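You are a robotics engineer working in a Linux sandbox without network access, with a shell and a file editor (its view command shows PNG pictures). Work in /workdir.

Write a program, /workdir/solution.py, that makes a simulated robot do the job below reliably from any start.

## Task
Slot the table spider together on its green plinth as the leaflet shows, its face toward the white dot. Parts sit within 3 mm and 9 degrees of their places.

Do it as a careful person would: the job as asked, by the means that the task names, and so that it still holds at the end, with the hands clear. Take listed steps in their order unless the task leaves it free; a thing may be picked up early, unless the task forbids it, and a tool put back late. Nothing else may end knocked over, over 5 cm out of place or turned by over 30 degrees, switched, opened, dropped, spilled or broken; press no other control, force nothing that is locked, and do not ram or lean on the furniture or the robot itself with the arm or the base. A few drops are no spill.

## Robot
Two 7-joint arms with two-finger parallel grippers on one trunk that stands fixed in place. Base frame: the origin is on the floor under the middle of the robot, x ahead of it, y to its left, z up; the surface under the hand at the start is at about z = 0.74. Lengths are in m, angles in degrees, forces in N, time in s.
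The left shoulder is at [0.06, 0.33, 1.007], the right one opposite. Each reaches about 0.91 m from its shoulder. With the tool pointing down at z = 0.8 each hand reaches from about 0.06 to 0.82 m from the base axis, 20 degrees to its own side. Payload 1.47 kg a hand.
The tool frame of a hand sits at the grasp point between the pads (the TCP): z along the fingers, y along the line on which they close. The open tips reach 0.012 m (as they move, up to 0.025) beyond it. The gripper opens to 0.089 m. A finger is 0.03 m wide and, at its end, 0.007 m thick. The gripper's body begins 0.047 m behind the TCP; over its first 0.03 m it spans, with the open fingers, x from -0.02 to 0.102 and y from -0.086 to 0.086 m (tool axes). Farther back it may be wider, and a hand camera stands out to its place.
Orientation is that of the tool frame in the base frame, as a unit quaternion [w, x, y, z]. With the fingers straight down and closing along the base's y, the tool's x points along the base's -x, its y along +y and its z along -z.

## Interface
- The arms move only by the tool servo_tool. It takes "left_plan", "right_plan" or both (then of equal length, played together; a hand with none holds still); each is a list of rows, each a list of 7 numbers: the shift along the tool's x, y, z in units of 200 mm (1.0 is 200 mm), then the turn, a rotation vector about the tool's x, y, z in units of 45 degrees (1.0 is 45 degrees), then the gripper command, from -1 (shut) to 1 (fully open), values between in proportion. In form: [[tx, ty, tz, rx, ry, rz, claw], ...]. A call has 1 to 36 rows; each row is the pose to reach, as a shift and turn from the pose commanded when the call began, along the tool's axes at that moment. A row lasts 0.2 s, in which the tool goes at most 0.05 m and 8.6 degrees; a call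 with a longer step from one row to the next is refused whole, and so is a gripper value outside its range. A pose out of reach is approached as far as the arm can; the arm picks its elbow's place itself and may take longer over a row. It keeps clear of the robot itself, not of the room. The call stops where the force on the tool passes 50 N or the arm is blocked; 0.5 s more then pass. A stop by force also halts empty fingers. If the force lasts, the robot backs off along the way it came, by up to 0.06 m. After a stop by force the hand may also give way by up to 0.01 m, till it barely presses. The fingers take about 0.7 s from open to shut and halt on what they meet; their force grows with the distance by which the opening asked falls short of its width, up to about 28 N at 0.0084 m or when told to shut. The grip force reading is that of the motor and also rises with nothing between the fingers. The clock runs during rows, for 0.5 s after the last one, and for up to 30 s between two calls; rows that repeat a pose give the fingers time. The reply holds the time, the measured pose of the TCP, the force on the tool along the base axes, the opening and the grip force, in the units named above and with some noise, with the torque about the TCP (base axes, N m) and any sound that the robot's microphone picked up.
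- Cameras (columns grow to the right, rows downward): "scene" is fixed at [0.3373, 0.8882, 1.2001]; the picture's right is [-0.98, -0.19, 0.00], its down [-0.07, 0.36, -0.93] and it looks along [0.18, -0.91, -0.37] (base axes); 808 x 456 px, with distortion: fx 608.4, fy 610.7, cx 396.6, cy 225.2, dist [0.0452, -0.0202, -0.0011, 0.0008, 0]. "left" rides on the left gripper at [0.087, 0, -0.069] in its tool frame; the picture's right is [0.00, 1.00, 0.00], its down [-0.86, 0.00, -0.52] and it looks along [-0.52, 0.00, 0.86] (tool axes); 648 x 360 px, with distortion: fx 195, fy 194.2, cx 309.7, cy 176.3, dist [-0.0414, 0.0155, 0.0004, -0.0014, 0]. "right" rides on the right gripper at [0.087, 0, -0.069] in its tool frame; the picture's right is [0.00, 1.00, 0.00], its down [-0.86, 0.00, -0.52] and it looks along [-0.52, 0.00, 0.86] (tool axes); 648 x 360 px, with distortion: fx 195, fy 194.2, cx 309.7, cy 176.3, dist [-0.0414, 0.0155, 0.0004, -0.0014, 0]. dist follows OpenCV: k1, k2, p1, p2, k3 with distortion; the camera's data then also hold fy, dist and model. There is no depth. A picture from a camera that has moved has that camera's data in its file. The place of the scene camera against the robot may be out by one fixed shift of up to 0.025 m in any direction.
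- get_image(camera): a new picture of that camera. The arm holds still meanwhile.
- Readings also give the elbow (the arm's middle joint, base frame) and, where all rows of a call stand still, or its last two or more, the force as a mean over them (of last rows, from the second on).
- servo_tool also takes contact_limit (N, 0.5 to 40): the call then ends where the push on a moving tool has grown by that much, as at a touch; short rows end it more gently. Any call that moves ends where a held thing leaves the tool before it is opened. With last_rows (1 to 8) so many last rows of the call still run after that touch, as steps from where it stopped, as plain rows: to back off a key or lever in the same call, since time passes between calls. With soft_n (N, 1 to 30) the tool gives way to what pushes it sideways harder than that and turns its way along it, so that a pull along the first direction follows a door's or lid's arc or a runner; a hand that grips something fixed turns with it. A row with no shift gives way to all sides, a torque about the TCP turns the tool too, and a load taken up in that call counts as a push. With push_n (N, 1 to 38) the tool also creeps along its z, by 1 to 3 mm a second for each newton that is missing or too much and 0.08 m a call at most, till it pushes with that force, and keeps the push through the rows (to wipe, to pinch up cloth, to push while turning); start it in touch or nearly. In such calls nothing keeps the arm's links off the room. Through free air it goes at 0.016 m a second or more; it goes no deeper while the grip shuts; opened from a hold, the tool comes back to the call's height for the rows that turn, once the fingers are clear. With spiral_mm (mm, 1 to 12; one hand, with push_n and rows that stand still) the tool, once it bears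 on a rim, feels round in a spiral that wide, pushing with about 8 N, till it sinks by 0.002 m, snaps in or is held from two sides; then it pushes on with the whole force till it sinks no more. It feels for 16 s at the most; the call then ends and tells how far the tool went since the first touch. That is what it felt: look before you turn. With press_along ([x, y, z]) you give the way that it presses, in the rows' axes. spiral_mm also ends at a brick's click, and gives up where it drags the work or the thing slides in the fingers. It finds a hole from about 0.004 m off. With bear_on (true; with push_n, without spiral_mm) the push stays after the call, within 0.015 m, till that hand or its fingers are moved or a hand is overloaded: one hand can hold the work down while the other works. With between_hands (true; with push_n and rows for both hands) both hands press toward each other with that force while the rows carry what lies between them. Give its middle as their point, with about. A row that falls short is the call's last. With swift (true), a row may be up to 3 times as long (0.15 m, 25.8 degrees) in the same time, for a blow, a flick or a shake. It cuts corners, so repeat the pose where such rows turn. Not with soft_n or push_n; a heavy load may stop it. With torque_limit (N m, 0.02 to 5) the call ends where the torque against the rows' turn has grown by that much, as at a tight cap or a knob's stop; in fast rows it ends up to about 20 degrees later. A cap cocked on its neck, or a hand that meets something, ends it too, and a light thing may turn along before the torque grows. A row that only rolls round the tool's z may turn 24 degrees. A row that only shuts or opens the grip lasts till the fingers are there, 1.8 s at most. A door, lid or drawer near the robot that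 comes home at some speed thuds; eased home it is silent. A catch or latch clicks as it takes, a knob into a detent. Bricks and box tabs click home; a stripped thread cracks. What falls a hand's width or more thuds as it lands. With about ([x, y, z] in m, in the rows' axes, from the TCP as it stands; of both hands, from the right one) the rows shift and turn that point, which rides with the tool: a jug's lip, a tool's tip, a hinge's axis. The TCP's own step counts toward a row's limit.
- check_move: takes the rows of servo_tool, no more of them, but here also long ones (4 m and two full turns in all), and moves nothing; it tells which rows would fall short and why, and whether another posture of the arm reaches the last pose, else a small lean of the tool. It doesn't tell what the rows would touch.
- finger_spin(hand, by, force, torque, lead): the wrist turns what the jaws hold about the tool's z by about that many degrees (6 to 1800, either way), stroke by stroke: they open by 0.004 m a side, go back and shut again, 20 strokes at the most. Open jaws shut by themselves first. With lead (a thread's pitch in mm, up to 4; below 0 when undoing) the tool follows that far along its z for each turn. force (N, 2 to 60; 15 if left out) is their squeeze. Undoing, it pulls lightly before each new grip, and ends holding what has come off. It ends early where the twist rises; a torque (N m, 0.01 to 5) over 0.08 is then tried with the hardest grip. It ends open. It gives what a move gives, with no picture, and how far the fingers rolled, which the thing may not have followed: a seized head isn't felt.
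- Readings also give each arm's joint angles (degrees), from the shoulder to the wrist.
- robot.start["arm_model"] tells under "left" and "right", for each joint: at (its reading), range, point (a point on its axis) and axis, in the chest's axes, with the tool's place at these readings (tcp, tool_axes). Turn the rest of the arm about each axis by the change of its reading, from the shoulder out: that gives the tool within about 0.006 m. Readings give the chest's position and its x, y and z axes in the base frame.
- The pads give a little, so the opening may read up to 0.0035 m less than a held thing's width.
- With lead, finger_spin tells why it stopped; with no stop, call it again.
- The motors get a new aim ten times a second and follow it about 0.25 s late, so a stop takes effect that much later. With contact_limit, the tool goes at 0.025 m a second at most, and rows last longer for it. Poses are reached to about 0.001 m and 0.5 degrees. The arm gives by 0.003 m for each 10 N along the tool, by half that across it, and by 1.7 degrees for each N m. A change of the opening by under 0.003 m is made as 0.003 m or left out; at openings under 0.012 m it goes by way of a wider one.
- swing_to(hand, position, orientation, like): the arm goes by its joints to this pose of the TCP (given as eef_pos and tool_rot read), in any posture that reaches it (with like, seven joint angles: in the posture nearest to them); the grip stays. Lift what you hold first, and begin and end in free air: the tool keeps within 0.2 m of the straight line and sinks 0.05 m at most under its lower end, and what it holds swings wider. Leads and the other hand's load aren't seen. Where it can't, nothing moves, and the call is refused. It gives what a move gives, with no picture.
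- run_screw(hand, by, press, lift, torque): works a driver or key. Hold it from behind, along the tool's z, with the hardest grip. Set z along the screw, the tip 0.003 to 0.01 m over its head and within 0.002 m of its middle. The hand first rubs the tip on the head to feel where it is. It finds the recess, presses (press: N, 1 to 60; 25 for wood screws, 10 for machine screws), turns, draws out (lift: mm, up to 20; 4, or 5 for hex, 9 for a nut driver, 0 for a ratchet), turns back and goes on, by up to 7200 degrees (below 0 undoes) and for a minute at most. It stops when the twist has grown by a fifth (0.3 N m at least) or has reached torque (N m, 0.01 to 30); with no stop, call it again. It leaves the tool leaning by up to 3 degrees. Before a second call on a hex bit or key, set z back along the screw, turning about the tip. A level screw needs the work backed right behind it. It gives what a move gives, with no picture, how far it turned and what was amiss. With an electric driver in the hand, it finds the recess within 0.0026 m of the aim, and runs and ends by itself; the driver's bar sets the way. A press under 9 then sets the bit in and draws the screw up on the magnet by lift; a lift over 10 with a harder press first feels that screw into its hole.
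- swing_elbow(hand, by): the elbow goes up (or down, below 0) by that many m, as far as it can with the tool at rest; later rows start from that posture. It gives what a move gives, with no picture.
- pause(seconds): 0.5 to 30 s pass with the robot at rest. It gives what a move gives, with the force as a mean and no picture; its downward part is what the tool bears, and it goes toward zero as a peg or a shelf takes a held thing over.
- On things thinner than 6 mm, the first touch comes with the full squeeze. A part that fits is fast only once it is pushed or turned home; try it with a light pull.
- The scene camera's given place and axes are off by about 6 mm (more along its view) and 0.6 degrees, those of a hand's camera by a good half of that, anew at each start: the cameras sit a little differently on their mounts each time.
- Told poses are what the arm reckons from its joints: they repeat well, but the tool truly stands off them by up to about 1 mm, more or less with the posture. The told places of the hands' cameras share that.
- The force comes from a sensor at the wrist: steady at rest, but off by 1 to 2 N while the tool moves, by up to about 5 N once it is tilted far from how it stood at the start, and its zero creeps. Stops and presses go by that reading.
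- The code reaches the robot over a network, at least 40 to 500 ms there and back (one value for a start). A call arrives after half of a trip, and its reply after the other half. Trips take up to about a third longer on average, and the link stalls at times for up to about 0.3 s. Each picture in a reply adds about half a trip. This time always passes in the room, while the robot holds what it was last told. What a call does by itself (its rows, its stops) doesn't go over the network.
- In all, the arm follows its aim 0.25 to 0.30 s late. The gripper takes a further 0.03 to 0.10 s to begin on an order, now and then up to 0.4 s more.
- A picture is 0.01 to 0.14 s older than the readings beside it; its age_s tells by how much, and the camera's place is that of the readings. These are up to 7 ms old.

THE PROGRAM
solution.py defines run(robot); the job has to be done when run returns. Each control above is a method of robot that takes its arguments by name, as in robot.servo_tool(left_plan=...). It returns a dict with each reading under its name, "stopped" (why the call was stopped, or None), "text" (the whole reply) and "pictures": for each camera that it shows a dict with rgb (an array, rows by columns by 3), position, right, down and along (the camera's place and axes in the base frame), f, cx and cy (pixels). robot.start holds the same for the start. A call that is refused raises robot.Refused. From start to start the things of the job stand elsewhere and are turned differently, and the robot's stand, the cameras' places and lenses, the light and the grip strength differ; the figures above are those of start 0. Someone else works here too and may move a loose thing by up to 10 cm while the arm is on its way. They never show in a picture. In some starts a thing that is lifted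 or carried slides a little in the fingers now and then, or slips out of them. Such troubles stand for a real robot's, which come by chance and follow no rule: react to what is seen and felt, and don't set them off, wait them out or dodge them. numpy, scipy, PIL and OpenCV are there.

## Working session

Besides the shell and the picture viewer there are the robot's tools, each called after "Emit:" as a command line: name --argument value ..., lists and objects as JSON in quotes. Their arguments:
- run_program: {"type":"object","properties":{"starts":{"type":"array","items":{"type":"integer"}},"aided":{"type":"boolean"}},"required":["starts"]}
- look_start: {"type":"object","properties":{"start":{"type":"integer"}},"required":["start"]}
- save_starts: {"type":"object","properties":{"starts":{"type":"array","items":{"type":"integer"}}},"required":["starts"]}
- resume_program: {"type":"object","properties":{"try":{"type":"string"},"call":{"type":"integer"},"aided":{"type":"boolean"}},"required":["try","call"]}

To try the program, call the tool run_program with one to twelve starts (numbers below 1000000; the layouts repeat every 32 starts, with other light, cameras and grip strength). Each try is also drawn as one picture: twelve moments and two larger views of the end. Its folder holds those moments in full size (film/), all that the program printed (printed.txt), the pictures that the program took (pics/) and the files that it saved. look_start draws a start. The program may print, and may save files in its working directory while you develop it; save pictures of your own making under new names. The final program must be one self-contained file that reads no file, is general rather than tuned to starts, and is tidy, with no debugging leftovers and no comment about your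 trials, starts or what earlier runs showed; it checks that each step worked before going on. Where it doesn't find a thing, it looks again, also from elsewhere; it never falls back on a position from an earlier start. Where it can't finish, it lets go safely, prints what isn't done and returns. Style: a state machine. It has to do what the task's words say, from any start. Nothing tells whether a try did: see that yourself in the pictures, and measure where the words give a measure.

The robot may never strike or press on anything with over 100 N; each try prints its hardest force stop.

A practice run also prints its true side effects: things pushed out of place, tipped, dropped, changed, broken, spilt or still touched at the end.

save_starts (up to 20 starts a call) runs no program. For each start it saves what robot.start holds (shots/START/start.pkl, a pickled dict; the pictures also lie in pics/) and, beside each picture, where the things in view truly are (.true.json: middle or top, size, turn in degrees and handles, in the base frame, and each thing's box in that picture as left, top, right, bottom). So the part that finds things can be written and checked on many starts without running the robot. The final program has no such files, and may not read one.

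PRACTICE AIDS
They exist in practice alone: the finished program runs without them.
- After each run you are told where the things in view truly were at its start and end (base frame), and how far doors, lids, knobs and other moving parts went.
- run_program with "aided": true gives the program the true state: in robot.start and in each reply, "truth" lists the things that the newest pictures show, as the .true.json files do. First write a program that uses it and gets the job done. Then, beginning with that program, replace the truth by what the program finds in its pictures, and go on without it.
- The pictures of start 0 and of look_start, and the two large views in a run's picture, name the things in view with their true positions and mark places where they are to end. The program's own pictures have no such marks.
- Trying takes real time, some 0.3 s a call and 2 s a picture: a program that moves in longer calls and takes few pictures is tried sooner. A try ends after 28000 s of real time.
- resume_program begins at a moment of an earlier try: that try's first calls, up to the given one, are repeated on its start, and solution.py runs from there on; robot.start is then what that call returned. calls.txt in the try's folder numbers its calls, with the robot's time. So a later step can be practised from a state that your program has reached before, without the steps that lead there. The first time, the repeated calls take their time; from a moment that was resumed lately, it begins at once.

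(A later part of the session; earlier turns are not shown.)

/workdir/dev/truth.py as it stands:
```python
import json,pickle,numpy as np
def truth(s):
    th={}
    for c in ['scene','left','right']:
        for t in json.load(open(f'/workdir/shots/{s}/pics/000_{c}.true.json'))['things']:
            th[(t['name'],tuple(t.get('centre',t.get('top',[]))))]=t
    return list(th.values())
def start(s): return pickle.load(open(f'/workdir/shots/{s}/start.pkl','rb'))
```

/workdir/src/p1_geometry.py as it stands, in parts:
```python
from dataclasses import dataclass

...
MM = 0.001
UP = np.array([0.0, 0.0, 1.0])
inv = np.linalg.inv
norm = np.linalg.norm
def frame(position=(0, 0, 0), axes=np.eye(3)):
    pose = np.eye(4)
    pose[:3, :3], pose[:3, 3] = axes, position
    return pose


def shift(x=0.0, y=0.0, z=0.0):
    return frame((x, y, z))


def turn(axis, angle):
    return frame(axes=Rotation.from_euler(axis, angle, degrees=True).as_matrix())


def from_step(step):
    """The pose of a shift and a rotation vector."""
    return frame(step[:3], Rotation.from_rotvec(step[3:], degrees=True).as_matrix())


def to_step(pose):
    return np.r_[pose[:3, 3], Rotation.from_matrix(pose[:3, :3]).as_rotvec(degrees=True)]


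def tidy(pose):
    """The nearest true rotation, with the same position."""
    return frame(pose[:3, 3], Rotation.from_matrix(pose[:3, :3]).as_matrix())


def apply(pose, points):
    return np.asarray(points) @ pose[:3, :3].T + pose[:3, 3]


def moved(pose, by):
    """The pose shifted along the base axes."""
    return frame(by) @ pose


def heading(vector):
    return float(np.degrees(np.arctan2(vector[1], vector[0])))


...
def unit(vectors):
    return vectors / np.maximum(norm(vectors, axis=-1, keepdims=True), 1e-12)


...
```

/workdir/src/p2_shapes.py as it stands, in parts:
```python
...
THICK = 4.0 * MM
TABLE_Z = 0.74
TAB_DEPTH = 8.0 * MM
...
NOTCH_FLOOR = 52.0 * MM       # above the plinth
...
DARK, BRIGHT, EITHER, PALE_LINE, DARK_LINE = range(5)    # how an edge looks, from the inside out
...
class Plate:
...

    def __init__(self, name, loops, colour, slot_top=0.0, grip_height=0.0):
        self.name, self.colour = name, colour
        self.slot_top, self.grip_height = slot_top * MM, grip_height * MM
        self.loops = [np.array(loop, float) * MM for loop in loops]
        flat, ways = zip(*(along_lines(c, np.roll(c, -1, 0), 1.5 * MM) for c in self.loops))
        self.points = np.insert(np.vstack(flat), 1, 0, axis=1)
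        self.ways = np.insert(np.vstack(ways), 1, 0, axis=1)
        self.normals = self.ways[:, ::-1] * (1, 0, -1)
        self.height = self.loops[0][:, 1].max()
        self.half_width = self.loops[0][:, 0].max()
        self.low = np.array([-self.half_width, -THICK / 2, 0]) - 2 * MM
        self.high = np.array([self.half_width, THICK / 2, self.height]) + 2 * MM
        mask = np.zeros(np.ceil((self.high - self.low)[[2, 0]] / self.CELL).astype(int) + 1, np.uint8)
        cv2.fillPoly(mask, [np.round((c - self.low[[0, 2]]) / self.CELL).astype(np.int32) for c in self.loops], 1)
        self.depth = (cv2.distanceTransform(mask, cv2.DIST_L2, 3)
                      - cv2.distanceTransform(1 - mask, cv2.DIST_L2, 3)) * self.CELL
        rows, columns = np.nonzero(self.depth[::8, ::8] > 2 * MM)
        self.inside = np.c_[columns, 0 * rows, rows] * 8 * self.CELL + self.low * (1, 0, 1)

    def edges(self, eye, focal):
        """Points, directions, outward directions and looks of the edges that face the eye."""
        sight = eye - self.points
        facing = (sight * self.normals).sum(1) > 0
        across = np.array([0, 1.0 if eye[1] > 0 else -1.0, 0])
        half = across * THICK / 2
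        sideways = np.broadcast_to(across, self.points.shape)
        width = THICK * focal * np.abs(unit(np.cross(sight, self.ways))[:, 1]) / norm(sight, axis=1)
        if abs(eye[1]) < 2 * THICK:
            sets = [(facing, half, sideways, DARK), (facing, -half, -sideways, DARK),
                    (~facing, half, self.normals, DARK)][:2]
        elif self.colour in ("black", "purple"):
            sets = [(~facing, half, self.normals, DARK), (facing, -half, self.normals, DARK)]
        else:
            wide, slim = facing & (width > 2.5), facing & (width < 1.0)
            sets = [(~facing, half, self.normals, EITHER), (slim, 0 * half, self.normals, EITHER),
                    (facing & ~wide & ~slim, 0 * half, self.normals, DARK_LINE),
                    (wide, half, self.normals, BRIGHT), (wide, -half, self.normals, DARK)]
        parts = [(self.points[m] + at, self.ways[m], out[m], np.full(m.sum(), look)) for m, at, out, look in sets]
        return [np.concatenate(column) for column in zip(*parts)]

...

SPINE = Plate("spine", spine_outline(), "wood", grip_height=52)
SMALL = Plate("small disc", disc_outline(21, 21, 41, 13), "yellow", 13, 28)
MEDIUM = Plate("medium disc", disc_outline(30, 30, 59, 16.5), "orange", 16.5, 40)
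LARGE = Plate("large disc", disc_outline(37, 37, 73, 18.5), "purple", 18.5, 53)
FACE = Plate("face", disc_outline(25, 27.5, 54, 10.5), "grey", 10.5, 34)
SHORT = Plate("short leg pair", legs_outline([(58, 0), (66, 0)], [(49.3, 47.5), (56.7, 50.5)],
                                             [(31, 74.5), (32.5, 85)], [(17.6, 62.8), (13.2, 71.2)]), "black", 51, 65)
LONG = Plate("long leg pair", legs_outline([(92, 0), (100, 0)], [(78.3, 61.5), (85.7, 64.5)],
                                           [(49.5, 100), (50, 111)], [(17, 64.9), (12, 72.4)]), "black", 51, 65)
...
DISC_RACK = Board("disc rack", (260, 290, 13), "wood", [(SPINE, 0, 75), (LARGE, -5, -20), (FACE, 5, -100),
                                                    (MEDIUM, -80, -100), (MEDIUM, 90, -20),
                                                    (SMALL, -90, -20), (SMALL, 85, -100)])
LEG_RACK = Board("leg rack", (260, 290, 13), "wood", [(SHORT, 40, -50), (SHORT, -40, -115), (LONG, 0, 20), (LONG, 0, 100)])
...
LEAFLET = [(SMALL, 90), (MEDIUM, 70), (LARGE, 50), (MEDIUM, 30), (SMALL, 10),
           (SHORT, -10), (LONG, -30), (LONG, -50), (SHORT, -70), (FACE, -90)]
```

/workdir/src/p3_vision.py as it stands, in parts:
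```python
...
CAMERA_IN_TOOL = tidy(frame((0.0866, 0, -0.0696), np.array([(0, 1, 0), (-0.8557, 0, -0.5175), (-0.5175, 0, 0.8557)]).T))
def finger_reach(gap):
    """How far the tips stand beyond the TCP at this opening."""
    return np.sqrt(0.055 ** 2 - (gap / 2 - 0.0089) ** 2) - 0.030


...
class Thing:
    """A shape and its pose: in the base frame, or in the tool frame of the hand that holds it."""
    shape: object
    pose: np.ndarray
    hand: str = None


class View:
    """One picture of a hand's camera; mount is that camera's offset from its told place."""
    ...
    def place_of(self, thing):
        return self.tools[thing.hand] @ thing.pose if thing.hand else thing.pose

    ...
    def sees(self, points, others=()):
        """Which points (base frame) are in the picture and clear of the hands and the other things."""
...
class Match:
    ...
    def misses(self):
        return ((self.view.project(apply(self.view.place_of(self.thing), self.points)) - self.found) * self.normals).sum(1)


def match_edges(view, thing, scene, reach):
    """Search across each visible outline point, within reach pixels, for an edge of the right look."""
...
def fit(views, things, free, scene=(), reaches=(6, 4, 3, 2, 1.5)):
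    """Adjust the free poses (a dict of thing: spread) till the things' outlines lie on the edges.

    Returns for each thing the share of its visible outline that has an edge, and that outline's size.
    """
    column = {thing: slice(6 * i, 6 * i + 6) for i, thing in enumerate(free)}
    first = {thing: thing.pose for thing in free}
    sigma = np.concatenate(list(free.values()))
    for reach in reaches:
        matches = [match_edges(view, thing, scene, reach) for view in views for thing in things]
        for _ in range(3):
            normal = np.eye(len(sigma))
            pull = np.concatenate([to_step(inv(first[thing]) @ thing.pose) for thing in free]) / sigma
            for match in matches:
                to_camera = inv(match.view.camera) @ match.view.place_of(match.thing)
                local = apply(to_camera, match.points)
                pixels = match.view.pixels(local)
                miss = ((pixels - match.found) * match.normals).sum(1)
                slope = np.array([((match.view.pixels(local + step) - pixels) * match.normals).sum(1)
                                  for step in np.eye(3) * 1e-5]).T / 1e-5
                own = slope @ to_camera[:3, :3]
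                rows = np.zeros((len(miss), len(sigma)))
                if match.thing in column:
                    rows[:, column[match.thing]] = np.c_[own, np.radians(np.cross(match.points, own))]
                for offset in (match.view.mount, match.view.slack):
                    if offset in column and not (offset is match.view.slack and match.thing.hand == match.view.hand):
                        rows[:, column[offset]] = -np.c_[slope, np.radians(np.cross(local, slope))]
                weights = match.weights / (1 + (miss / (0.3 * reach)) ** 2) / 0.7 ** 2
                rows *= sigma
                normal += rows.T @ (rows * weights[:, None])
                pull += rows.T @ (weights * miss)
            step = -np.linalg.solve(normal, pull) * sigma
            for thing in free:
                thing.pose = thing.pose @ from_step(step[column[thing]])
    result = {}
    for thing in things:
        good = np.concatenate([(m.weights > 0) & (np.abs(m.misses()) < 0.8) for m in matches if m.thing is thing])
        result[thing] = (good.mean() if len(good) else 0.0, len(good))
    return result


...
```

View /workdir/dev/a.png

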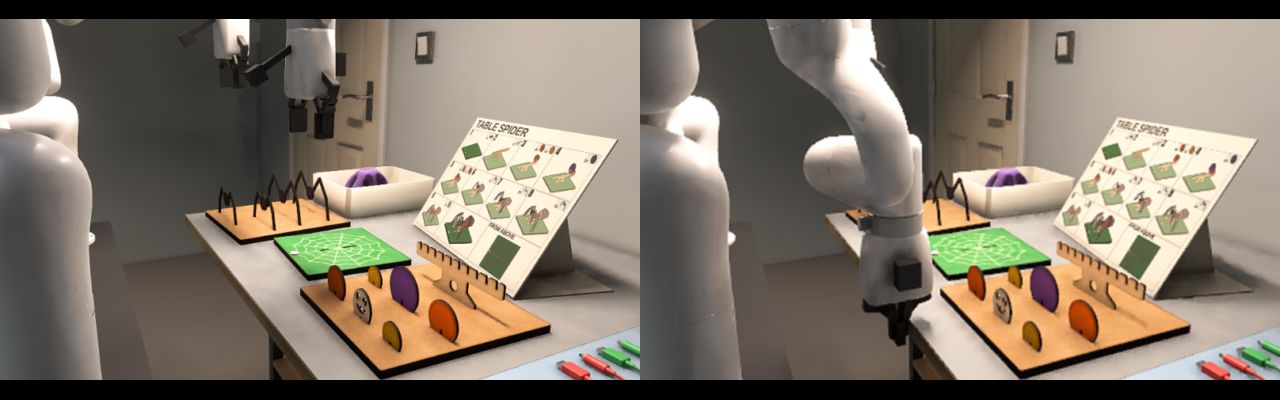

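```bash
cd /workdir && python3 - <<'EOF'
import re
p='src/p3_vision.py'; s=open(p).read()
s=s.replace('''    """A shape and its pose: in the base frame, or in the tool frame of the hand that holds it."""
    shape: object
    pose: np.ndarray
    hand: str = None
''','''    """A shape and its pose on its bearer: another thing, a hand (by name) or None for the base."""
    shape: object
    pose: np.ndarray
    bearer: object = None

    def place(self, tools=None):
        if isinstance(self.bearer, Thing):
            return self.bearer.place(tools) @ self.pose
        return tools[self.bearer] @ self.pose if self.bearer else self.pose
''')
s=s.replace("return self.tools[thing.hand] @ thing.pose if thing.hand else thing.pose","return thing.place(self.tools)")
s=s.replace('''                own = slope @ to_camera[:3, :3]
                rows = np.zeros((len(miss), len(sigma)))
                if match.thing in column:
                    rows[:, column[match.thing]] = np.c_[own, np.radians(np.cross(match.points, own))]
                for offset in (match.view.mount, match.view.slack):
                    if offset in column and not (offset is match.view.slack and match.thing.hand == match.view.hand):
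''','''                rows = np.zeros((len(miss), len(sigma)))
                for mover in (match.thing, match.thing.bearer):
                    if mover in column:
                        back = inv(match.view.place_of(mover)) @ match.view.camera
                        own = slope @ back[:3, :3].T
                        rows[:, column[mover]] = np.c_[own, np.radians(np.cross(apply(back, local), own))]
                for offset in (match.view.mount, match.view.slack):
                    if offset in column:
''')
s=s.replace('''                to_camera = inv(match.view.camera) @ match.view.place_of(match.thing)
                local = apply(to_camera, match.points)
''','''                local = apply(inv(match.view.camera) @ match.view.place_of(match.thing), match.points)
''')
s=s.replace('''        matches = [match_edges(view, thing, scene, reach) for view in views for thing in things]
''','''        matches = [match_edges(view, thing, scene, reach) for view in views for thing in things]
        matches = [match for match in matches if len(match.points)]
''')
s=s.replace('''        good = np.concatenate([(m.weights > 0) & (np.abs(m.misses()) < 0.8) for m in matches if m.thing is thing])
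        result[thing] = (good.mean() if len(good) else 0.0, len(good))''','''        good = [hit for m in matches if m.thing is thing for hit in (m.weights > 0) & (np.abs(m.misses()) < 0.8)]
        result[thing] = (float(np.mean(good)) if good else 0.0, len(good))''')
open(p,'w').write(s)
p='src/p2_shapes.py'; s=open(p).read()
s=s.replace('''            sets = [(facing, half, sideways, DARK), (facing, -half, -sideways, DARK),
                    (~facing, half, self.normals, DARK)][:2]''','''            sets = [(facing, half, sideways, DARK), (facing, -half, -sideways, DARK)]''')
s=s.replace('''    def __init__(self, name, loops, colour, slot_top=0.0, grip_height=0.0):
        self.name, self.colour = name, colour
        self.slot_top, self.grip_height = slot_top * MM, grip_height * MM
''','''    def __init__(self, name, loops, colour, grip_height, mouth=0.0, slot_top=0.0):
        self.name, self.colour = name, colour
        self.grip_height, self.mouth, self.slot_top = grip_height * MM, mouth * MM, slot_top * MM
''')
s=s.replace('"wood", grip_height=52)','"wood", 52)').replace('"yellow", 13, 28)','"yellow", 28, 0, 13)').replace('"orange", 16.5, 40)','"orange", 40, 0, 16.5)')
s=s.replace('"purple", 18.5, 53)','"purple", 55, 0, 18.5)').replace('"grey", 10.5, 34)','"grey", 36, 0, 10.5)').replace('"black", 51, 65)','"black", 65, 41.4, 51)')
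open(p,'w').write(s)
EOF
cat > src/p4_arms.py <<'EOF'
# ---------------------------------------------------------------------------------------------
# Moving
# ---------------------------------------------------------------------------------------------
HANDS = ("left", "right")
SIDE = {"left": 1.0, "right": -1.0}
OTHER = {"left": "right", "right": "left"}
SHOULDER = {hand: np.array([0.06, 0.33 * SIDE[hand], 1.007]) for hand in HANDS}
WRIST = np.array([0, 0, -0.247])      # in the tool frame
LONGEST_STRETCH = 0.638
FULL_GAP = 0.0888
POINTING_DOWN = frame(axes=np.diag([-1.0, 1.0, -1.0]))
HAND_BALLS = np.array([(0, 0, 0.005, 0.025), (0, 0.025, -0.045, 0.035), (0, -0.025, -0.045, 0.035), (0, 0.02, -0.09, 0.045),
                       (0, -0.02, -0.09, 0.045), (0, 0, -0.14, 0.06), (0, 0, -0.2, 0.06), (0, 0, -0.27, 0.06),
                       (0.087, 0, -0.069, 0.028), (0.06, 0, -0.105, 0.028)])


class Trouble(Exception):
    """A step did not work out."""


def tool_pose(position, yaw, lean=0.0, roll=0.0):
    """Fingers down and the camera looking toward yaw; a lean lays the hand over that way."""
    return frame(position) @ turn("z", yaw) @ turn("y", lean) @ turn("x", roll) @ POINTING_DOWN


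def stretch(hand, pose):
    """How far the arm has to stretch from the shoulder to its wrist joint."""
    wrist = apply(pose, WRIST) - SHOULDER[hand]
    axial = wrist @ pose[:3, 2]
    return np.hypot(axial, norm(wrist - axial * pose[:3, 2]) - 0.076)


def winding(hand, pose):
    """How far the last joint is turned, from 0 at one of its stops to 360 at the other."""
    return SIDE[hand] * (heading(-pose[:3, 0]) - heading(apply(pose, WRIST) - SHOULDER[hand])) % 360


def reaches(hand, pose):
    return stretch(hand, pose) <= LONGEST_STRETCH and 18 < winding(hand, pose) < 342


def within_reach(hand, pose):
    """The pose, drawn toward the shoulder as far as is needed."""
    for _ in range(150):
        if stretch(hand, pose) <= LONGEST_STRETCH:
            break
        pose = moved(pose, 2 * MM * unit((SHOULDER[hand] - apply(pose, WRIST)) * (1, 1, 0)))
    return pose


def coordinates(hand, pose):
    """The arguments of tool_pose, with the yaw counted so that no path crosses the wrist's stop."""
    _, lean, roll = Rotation.from_matrix((pose @ POINTING_DOWN)[:3, :3]).as_euler("ZYX", degrees=True)
    yaw = heading(apply(pose, WRIST) - SHOULDER[hand]) + SIDE[hand] * winding(hand, pose)
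    return np.r_[pose[:3, 3], yaw, lean, roll]


def arm_balls(hand, pose):
    """Balls (middle and radius) that cover the hand and the forearm."""
    wrist = apply(pose, WRIST)
    back = unit(SHOULDER[hand] + 0.3 * UP - wrist)
    forearm = [(*(wrist + back * length), 0.075) for length in (0.08, 0.16, 0.24, 0.32)]
    return np.vstack([np.c_[apply(pose, HAND_BALLS[:, :3]), HAND_BALLS[:, 3]], forearm])


def clearance(balls, others):
    return (norm(balls[:, None, :3] - others[:, :3], axis=2) - balls[:, 3:] - others[:, 3]).min()


class Arms:
    """Both arms: keeps the commanded poses, the newest readings and the cameras' offsets."""

    def __init__(self, robot):
        self.robot, self.reading = robot, robot.start
        self.aim = self.poses()
        self.opening = self.gaps()
        self.mount = {hand: Thing(None, np.eye(4)) for hand in HANDS}

    def pose(self, hand):
        quaternion = np.roll(self.reading[f"{hand}_tool_rot"], -1)
        return frame(self.reading[f"{hand}_eef_pos"], Rotation.from_quat(quaternion).as_matrix())

    def poses(self):
        return {hand: self.pose(hand) for hand in HANDS}

    def gaps(self):
        return {hand: self.reading[f"{hand}_finger_gap"] for hand in HANDS}

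    def force(self, hand):
        return np.array(self.reading[f"{hand}_force"])

    def view(self, hand, picture):
        return View(picture, hand, self.mount[hand], self.poses(), self.gaps())

    def look(self, *hands):
        views = [self.view(hand, self.robot.get_image(camera=hand)["pictures"][hand]) for hand in hands]
        for view in views:
            view.tools.update({other.hand: other.tools[other.hand] for other in views})
        return views

    def play(self, hand, poses, **options):
        """Run one row for each pose. Returns why the call was stopped, or None."""
        start, claw = self.aim[hand], np.clip(2 * self.opening[hand] / FULL_GAP - 1, -1, 1)
        rows = [[*(to_step(inv(start) @ pose) / np.repeat([0.2, 45.0], 3)).tolist(), float(claw)] for pose in poses]
        self.reading = self.robot.servo_tool(**{f"{hand}_plan": rows}, **options)
        stopped, reached = self.reading["stopped"], self.pose(hand)
        self.aim[hand] = tidy(poses[-1])
        miss = to_step(inv(poses[-1]) @ reached)
        if stopped or norm(miss[:3]) > 4 * MM or norm(miss[3:]) > 2:
            self.aim[hand] = reached
            stopped = stopped or "it fell short"
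        return stopped

    def move(self, hand, *goals, step=0.035, settle=1, **options):
        """Go straight from goal to goal, at most step a row. Returns why it stopped, or None."""
        poses, last = [], self.aim[hand]
        for goal in goals:
            change = to_step(inv(last) @ goal)
            count = int(max(norm(change[:3]) / step, norm(change[3:]) / 8.0) + 0.999)
            poses += [last @ from_step(change * (i + 1) / count) for i in range(count)]
            last = goal
        poses += [last] * (settle or not poses)
        for i in range(0, len(poses), 36):
            stopped = self.play(hand, poses[i:i + 36], **options)
            if stopped:
                return stopped
        return None

    def go(self, hand, *goals, **options):
        """A move through free air, which has to arrive."""
        stopped = self.move(hand, *goals, **options)
        if stopped:
            raise Trouble(f"the {hand} hand did not arrive: {stopped}")

    def feel(self, hand, goal, limit, step=0.004):
        """A slow move that ends at a touch. Returns how far short of the goal it ended."""
        self.move(hand, goal, step=step, settle=0, contact_limit=limit)
        return norm((goal - self.aim[hand])[:3, 3])

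    def travel(self, hand, goal, height):
        """Rise till the TCP is at least at this height, cross over and come down on the goal."""
        start, end = (coordinates(hand, pose) for pose in (self.aim[hand], goal))
        start[2], end[2] = max(start[2], height), max(end[2], height)
        count = int(max(norm((end - start)[:3]) / 0.034, norm((end - start)[3:]) / 7.5)) + 2
        path = [within_reach(hand, tool_pose(c[:3], *c[3:])) for c in np.linspace(start, end, count)]
        self.go(hand, *path, goal)

    def grip(self, hand, opening):
        self.opening[hand] = opening
        self.play(hand, [self.aim[hand]] * 3)


EOF
cat > src/p5_plan.py <<'EOF'
# ---------------------------------------------------------------------------------------------
# Planning grips, and where the free hand watches from
# ---------------------------------------------------------------------------------------------
TALLEST = TABLE_Z + 0.125     # the top of anything on the boards
FLIPS = (np.eye(4), turn("z", 180))


@dataclass
class Plan:
    """The tool's pose on a part, and that part's pose where it stands and where it goes."""
    hand: str
    grasp: np.ndarray
    source: np.ndarray
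    flip: np.ndarray
    cost: float


def grasp_of(plate, lean=0.0, offset=0.0):
    """The tool's pose in the frame of the plate that it holds."""
    return shift(offset, 0, plate.grip_height) @ turn("y", lean) @ shift(z=finger_reach(THICK)) @ POINTING_DOWN


def grasps_of(plate):
    """The plate's grasps, each with a cost; the plain ones come first."""
    if plate is SPINE:
        ways = [(lean, offset) for lean in (0, -10, 10, -18, 20, 30) for offset in (0, -20, 20, -35, 35)]
    else:
        ways = [(lean, -4 * (lean > 25)) for lean in (0, 8, 16, 24, 32)]
    return sorted((((lean / 8) ** 2 + (offset / 20) ** 2, grasp_of(plate, lean, offset * MM)) for lean, offset in ways),
                  key=lambda way: way[0])


def seat_of(plate, notch):
    """The plate's final pose on the plinth."""
    if plate is SPINE:
        return shift(z=-TAB_DEPTH)
    return shift(notch * MM, 0, NOTCH_FLOOR - plate.slot_top) @ turn("z", 90)


def carrying_height(plate):
    """The height of the TCP at which the held plate clears everything."""
    return TALLEST + 0.012 + plate.grip_height + finger_reach(THICK)


def lifted(pose, height):
    return moved(pose, UP * max(height - pose[2, 3], 0))


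def plan_transfer(hand, plate, source, target):
    """The cheapest way for this hand to take the plate from one pose to the other, or None."""
    plans = []
    for cost, grasp in grasps_of(plate):
        if plans and cost > plans[0].cost:
            break
        for first in FLIPS:
            pick = source @ first @ grasp
            if not (reaches(hand, pick) and reaches(hand, moved(pick, 0.025 * UP))):
                continue
            for second in [first] if plate is SPINE else FLIPS:
                place = target @ second @ grasp
                if reaches(hand, place) and reaches(hand, moved(place, 0.07 * UP)):
                    swing = abs(coordinates(hand, pick)[3] - coordinates(hand, place)[3])
                    awkward = 0.3 * (place[1, 0] * SIDE[hand] < 0)
                    plans.append(Plan(hand, grasp, first, second, cost + swing / 400 + awkward))
        plans.sort(key=lambda plan: plan.cost)
    return plans[0] if plans else None


def plan_watch(arms, hand, part, tool, others):
    """The pose from which this hand's camera best sees a part that the other hand holds at a pose."""
    worker, place = OTHER[hand], tool @ part.pose
    spot = apply(place, (0, 0, part.shape.mouth + 0.01))
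    marks = apply(place, part.shape.points[::3])
    taken = np.vstack([arm_balls(worker, moved(tool, rise * UP)) for rise in (-0.06, 0, 0.03)] + [np.insert(marks, 3, 0, axis=1)])
    candidates = []
    for bearing, distance, aside, lean in product(range(0, 360, 15), (0.14, 0.18, 0.22, 0.28), (-65, -35, 0, 35, 65), (0, 25)):
        facing = abs(place[:3, 1] @ turn("z", bearing)[:3, 0])
        eye = apply(frame(spot) @ turn("z", bearing), (-distance, 0, 0.7 * distance))
        pose = tool_pose((0, 0, 0), bearing + aside, lean)
        pose = lifted(moved(pose, eye - apply(pose, CAMERA_IN_TOOL[:3, 3])), TALLEST + 0.05)
        camera = pose @ CAMERA_IN_TOOL
        local = apply(inv(camera), spot)
        if facing > 0.25 and local[2] > 0.8 * abs(local[0]) + 0.01 and local[2] > 1.6 * abs(local[1]) and reaches(hand, pose):
            size = abs(unit(camera[:3, 3] - spot) @ place[:3, 1]) / norm(local) ** 1.5
            behind = max(pose[0, 3], camera[0, 3]) - spot[0]
            if behind < 0.1 and clearance(arm_balls(hand, pose), taken) > 0.035:
                candidates.append((size * (1 - 0.004 * lean), pose))
    candidates.sort(key=lambda candidate: -candidate[0])

    def worth(candidate):
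        size, pose = candidate
        camera = pose @ CAMERA_IN_TOOL
        picture = dict(zip(("right", "down", "along", "position"), camera[:3].T), rgb=np.zeros((360, 648, 3)), f=195, cx=310, cy=176)
        view = View(picture, hand, arms.mount[hand], {worker: tool}, {hand: 0.0, worker: THICK})
        seen = view.sees(marks, others)
        return size * (seen.mean() + seen[norm(marks - spot, axis=1) < 0.015].mean()) ** 2

    return max(candidates[:40], key=worth)[1] if candidates else None


EOF
sed -i 's/^from dataclasses import dataclass$/from dataclasses import dataclass\nfrom itertools import product/' src/p1_geometry.py
cat > dev/t3.py <<'EOF'
import glob,time
for _f in sorted(glob.glob('/workdir/src/p[1-5]*.py')): exec(compile(open(_f).read(),_f,'exec'))
from truth import *
np.set_printoptions(precision=3,suppress=True,linewidth=170)
def layout(s):
    th={t['name']:t for t in truth(s) if 'centre' in t}
    f=lambda n,z,a: shift(*th[n]['centre'][:2],z)@turn('z',th[n]['yaw']+a)
    return f('web plinth',0.752,90),f('disc rack',0.753,0),f('leg rack',0.753,0)
def costs(P,D,L):
    out=[]; used=set()
    for plate,notch in LEAFLET:
        B,R,h=(LEG_RACK,L,'left') if plate in(SHORT,LONG) else (DISC_RACK,D,'right')
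        i=[i for i,(p,x) in enumerate(B.slots) if p is plate and (h,i) not in used][0]; used.add((h,i))
        src=R@B.slots[i][1]
        src=moved(src,(min(0,0.74-src[0,3]),0,0))
        pl=plan_transfer(h,plate,src,P@seat_of(plate,notch)); out.append(pl.cost if pl else 99)
    return np.array(out)
if __name__=='__main__':
  for s in range(32):
    P,D,L=layout(s)
    pl=plan_transfer('right',SPINE,D@DISC_RACK.slots[0][1],P@seat_of(SPINE,0))
    o=f"{s:2d} P {P[:2,3]} H {heading(P[:3,0]):4.0f} Dx {D[0,3]:.3f} Lx {L[0,3]:.3f} spine {pl.cost if pl else 99:4.1f} | "
    for d in (0,0.02,0.04,0.06,0.08,0.1,0.12,0.14):
        c=costs(moved(P,(-d,0,0)),D,L); o+=f"{c.max():3.0f}"+('*' if P[0,3]-d<min(D[0,3],L[0,3])-0.07 else ' ')
    print(o)
EOF
cd dev && python3 t3.py
```

```text
 0 P [0.589 0.013] H   79 Dx 0.591 Lx 0.587 spine  0.5 |   1   0   0   0   0*  0*  0*  0*
 1 P [0.642 0.024] H   -4 Dx 0.589 Lx 0.584 spine  0.2 |  16   9   4   1   0   0   0   0*
 2 P [0.577 0.023] H   -5 Dx 0.563 Lx 0.543 spine  0.2 |   1   0   0   0   0   0   0*  0*Traceback (most recent call last):
  File "/workdir/dev/t3.py", line 20, in <module>
    P,D,L=layout(s)
          ~~~~~~^^^
  File "/workdir/dev/t3.py", line 8, in layout
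    return f('web plinth',0.752,90),f('disc rack',0.753,0),f('leg rack',0.753,0)
                                    ~^^^^^^^^^^^^^^^^^^^^^
  File "/workdir/dev/t3.py", line 7, in <lambda>
    f=lambda n,z,a: shift(*th[n]['centre'][:2],z)@turn('z',th[n]['yaw']+a)
                           ~~^^^
KeyError: 'disc rack'
```

```bash
cd /workdir/dev && python3 - <<'EOF'
s=open('t3.py').read()
s=s.replace("    return f('web plinth',0.752,90),f('disc rack',0.753,0),f('leg rack',0.753,0)","""    D=f('disc rack',0.753,0) if 'disc rack' in th else f('large body disc',0.753,0)@shift(0.005,0.02)
    if 'leg rack' in th: L=f('leg rack',0.753,0)
    else:
        t=min((t for t in truth(s) if t['name']=='long leg pair'),key=lambda t:t['centre'][0]); L=shift(*t['centre'][:2],0.753)@turn('z',t['yaw'])@shift(0,-0.02)
    return f('web plinth',0.752,90),D,L""")
open('t3.py','w').write(s)
EOF
python3 t3.py
```

```text
 0 P [0.589 0.013] H   79 Dx 0.591 Lx 0.587 spine  0.5 |   1   0   0   0   0*  0*  0*  0*
 1 P [0.642 0.024] H   -4 Dx 0.589 Lx 0.584 spine  0.2 |  16   9   4   1   0   0   0   0*
 2 P [0.577 0.023] H   -5 Dx 0.563 Lx 0.543 spine  0.2 |   1   0   0   0   0   0   0*  0*
 3 P [ 0.696 -0.053] H   -2 Dx 0.632 Lx 0.640 spine  0.2 |  99  99   9   4   1   0   0   0*
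 4 P [0.694 0.038] H    3 Dx 0.656 Lx 0.627 spine  1.8 |  99  99  99  99   9   4   1   0*
 5 P [ 0.724 -0.085] H   -5 Dx 0.716 Lx 0.660 spine 99.0 |  99  99  99   9   4   1   0   0*
 6 P [ 0.706 -0.086] H    2 Dx 0.670 Lx 0.684 spine  0.2 |  99  99  99   9   1   0   0*  0*
 7 P [0.657 0.07 ] H   -1 Dx 0.627 Lx 0.637 spine  1.8 |  99  99  16   9   4   1   0*  0*
 8 P [ 0.677 -0.151] H  173 Dx 0.691 Lx 0.680 spine  1.8 |  99  99  99  99  99* 16*  9*  4*
 9 P [ 0.726 -0.08 ] H    6 Dx 0.665 Lx 0.682 spine  1.5 |  99  99  99  99  16   1   0   0*
10 P [0.652 0.057] H  100 Dx 0.685 Lx 0.688 spine 99.0 |   4   4   2*  2*  0*  0*  0*  0*
11 P [ 0.742 -0.094] H    7 Dx 0.688 Lx 0.656 spine  2.1 |  99  99  99  99  99   9   1   0 
12 P [ 0.589 -0.006] H   -3 Dx 0.635 Lx 0.636 spine  0.2 |   1   0   0*  0*  0*  0*  0*  0*
13 P [ 0.677 -0.138] H    0 Dx 0.629 Lx 0.633 spine  0.2 |  99   9   4   1   1   0   0*  0*
14 P [0.665 0.003] H    4 Dx 0.635 Lx 0.643 spine  0.2 |  99  99   9   4   1   0   0*  0*
15 P [ 0.694 -0.015] H    2 Dx 0.704 Lx 0.679 spine 99.0 |  99  99  99   9   4   1*  0*  0*
16 P [ 0.675 -0.04 ] H    0 Dx 0.664 Lx 0.639 spine  0.2 |  99  16   4   1   0   0   0*  0*
17 P [0.653 0.001] H    1 Dx 0.600 Lx 0.591 spine  0.2 |  99   9   4   1   0   0   0   0*
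18 P [ 0.65  -0.003] H    1 Dx 0.629 Lx 0.626 spine  0.2 |  99   9   4   1   0   0*  0*  0*
19 P [0.627 0.049] H   -3 Dx 0.588 Lx 0.555 spine  0.2 |  16   9   4   1   0   0   0   0 
20 P [ 0.699 -0.047] H  174 Dx 0.625 Lx 0.613 spine  0.2 |  99  99  99  99   9   4   1   0 
21 P [ 0.676 -0.142] H    4 Dx 0.647 Lx 0.629 spine  0.5 |  99   9   4   1   1   0   0*  0*
22 P [ 0.675 -0.09 ] H    0 Dx 0.639 Lx 0.647 spine  0.2 |  99   9   1   0   0   0   0*  0*
23 P [ 0.721 -0.086] H   -2 Dx 0.692 Lx 0.678 spine  1.2 |  99  99  99   9   4   0   0*  0*
24 P [0.586 0.06 ] H    0 Dx 0.553 Lx 0.541 spine  0.2 |   4   1   1   0   0   0   0*  0*
25 P [0.651 0.015] H   -5 Dx 0.663 Lx 0.637 spine  0.2 |  16   9   4   1   0   0*  0*  0*
26 P [ 0.572 -0.099] H  -87 Dx 0.621 Lx 0.592 spine  0.0 |   1   1   1   1*  1*  1*  1*  1*
27 P [0.588 0.01 ] H   -3 Dx 0.655 Lx 0.626 spine  0.2 |   1   0   0*  0*  0*  0*  0*  0*
28 P [ 0.66  -0.095] H    2 Dx 0.649 Lx 0.646 spine  0.2 |  16   4   0   0   0   0*  0*  0*
29 P [0.582 0.017] H    9 Dx 0.585 Lx 0.584 spine  0.2 |   1   0   0   0   0*  0*  0*  0*
30 P [ 0.698 -0.134] H   -2 Dx 0.628 Lx 0.619 spine  0.2 |  99  99   9   4   1   1   0   0 
31 P [ 0.625 -0.04 ] H    0 Dx 0.607 Lx 0.571 spine  0.2 |   4   1   0   0   0   0   0   0*
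```

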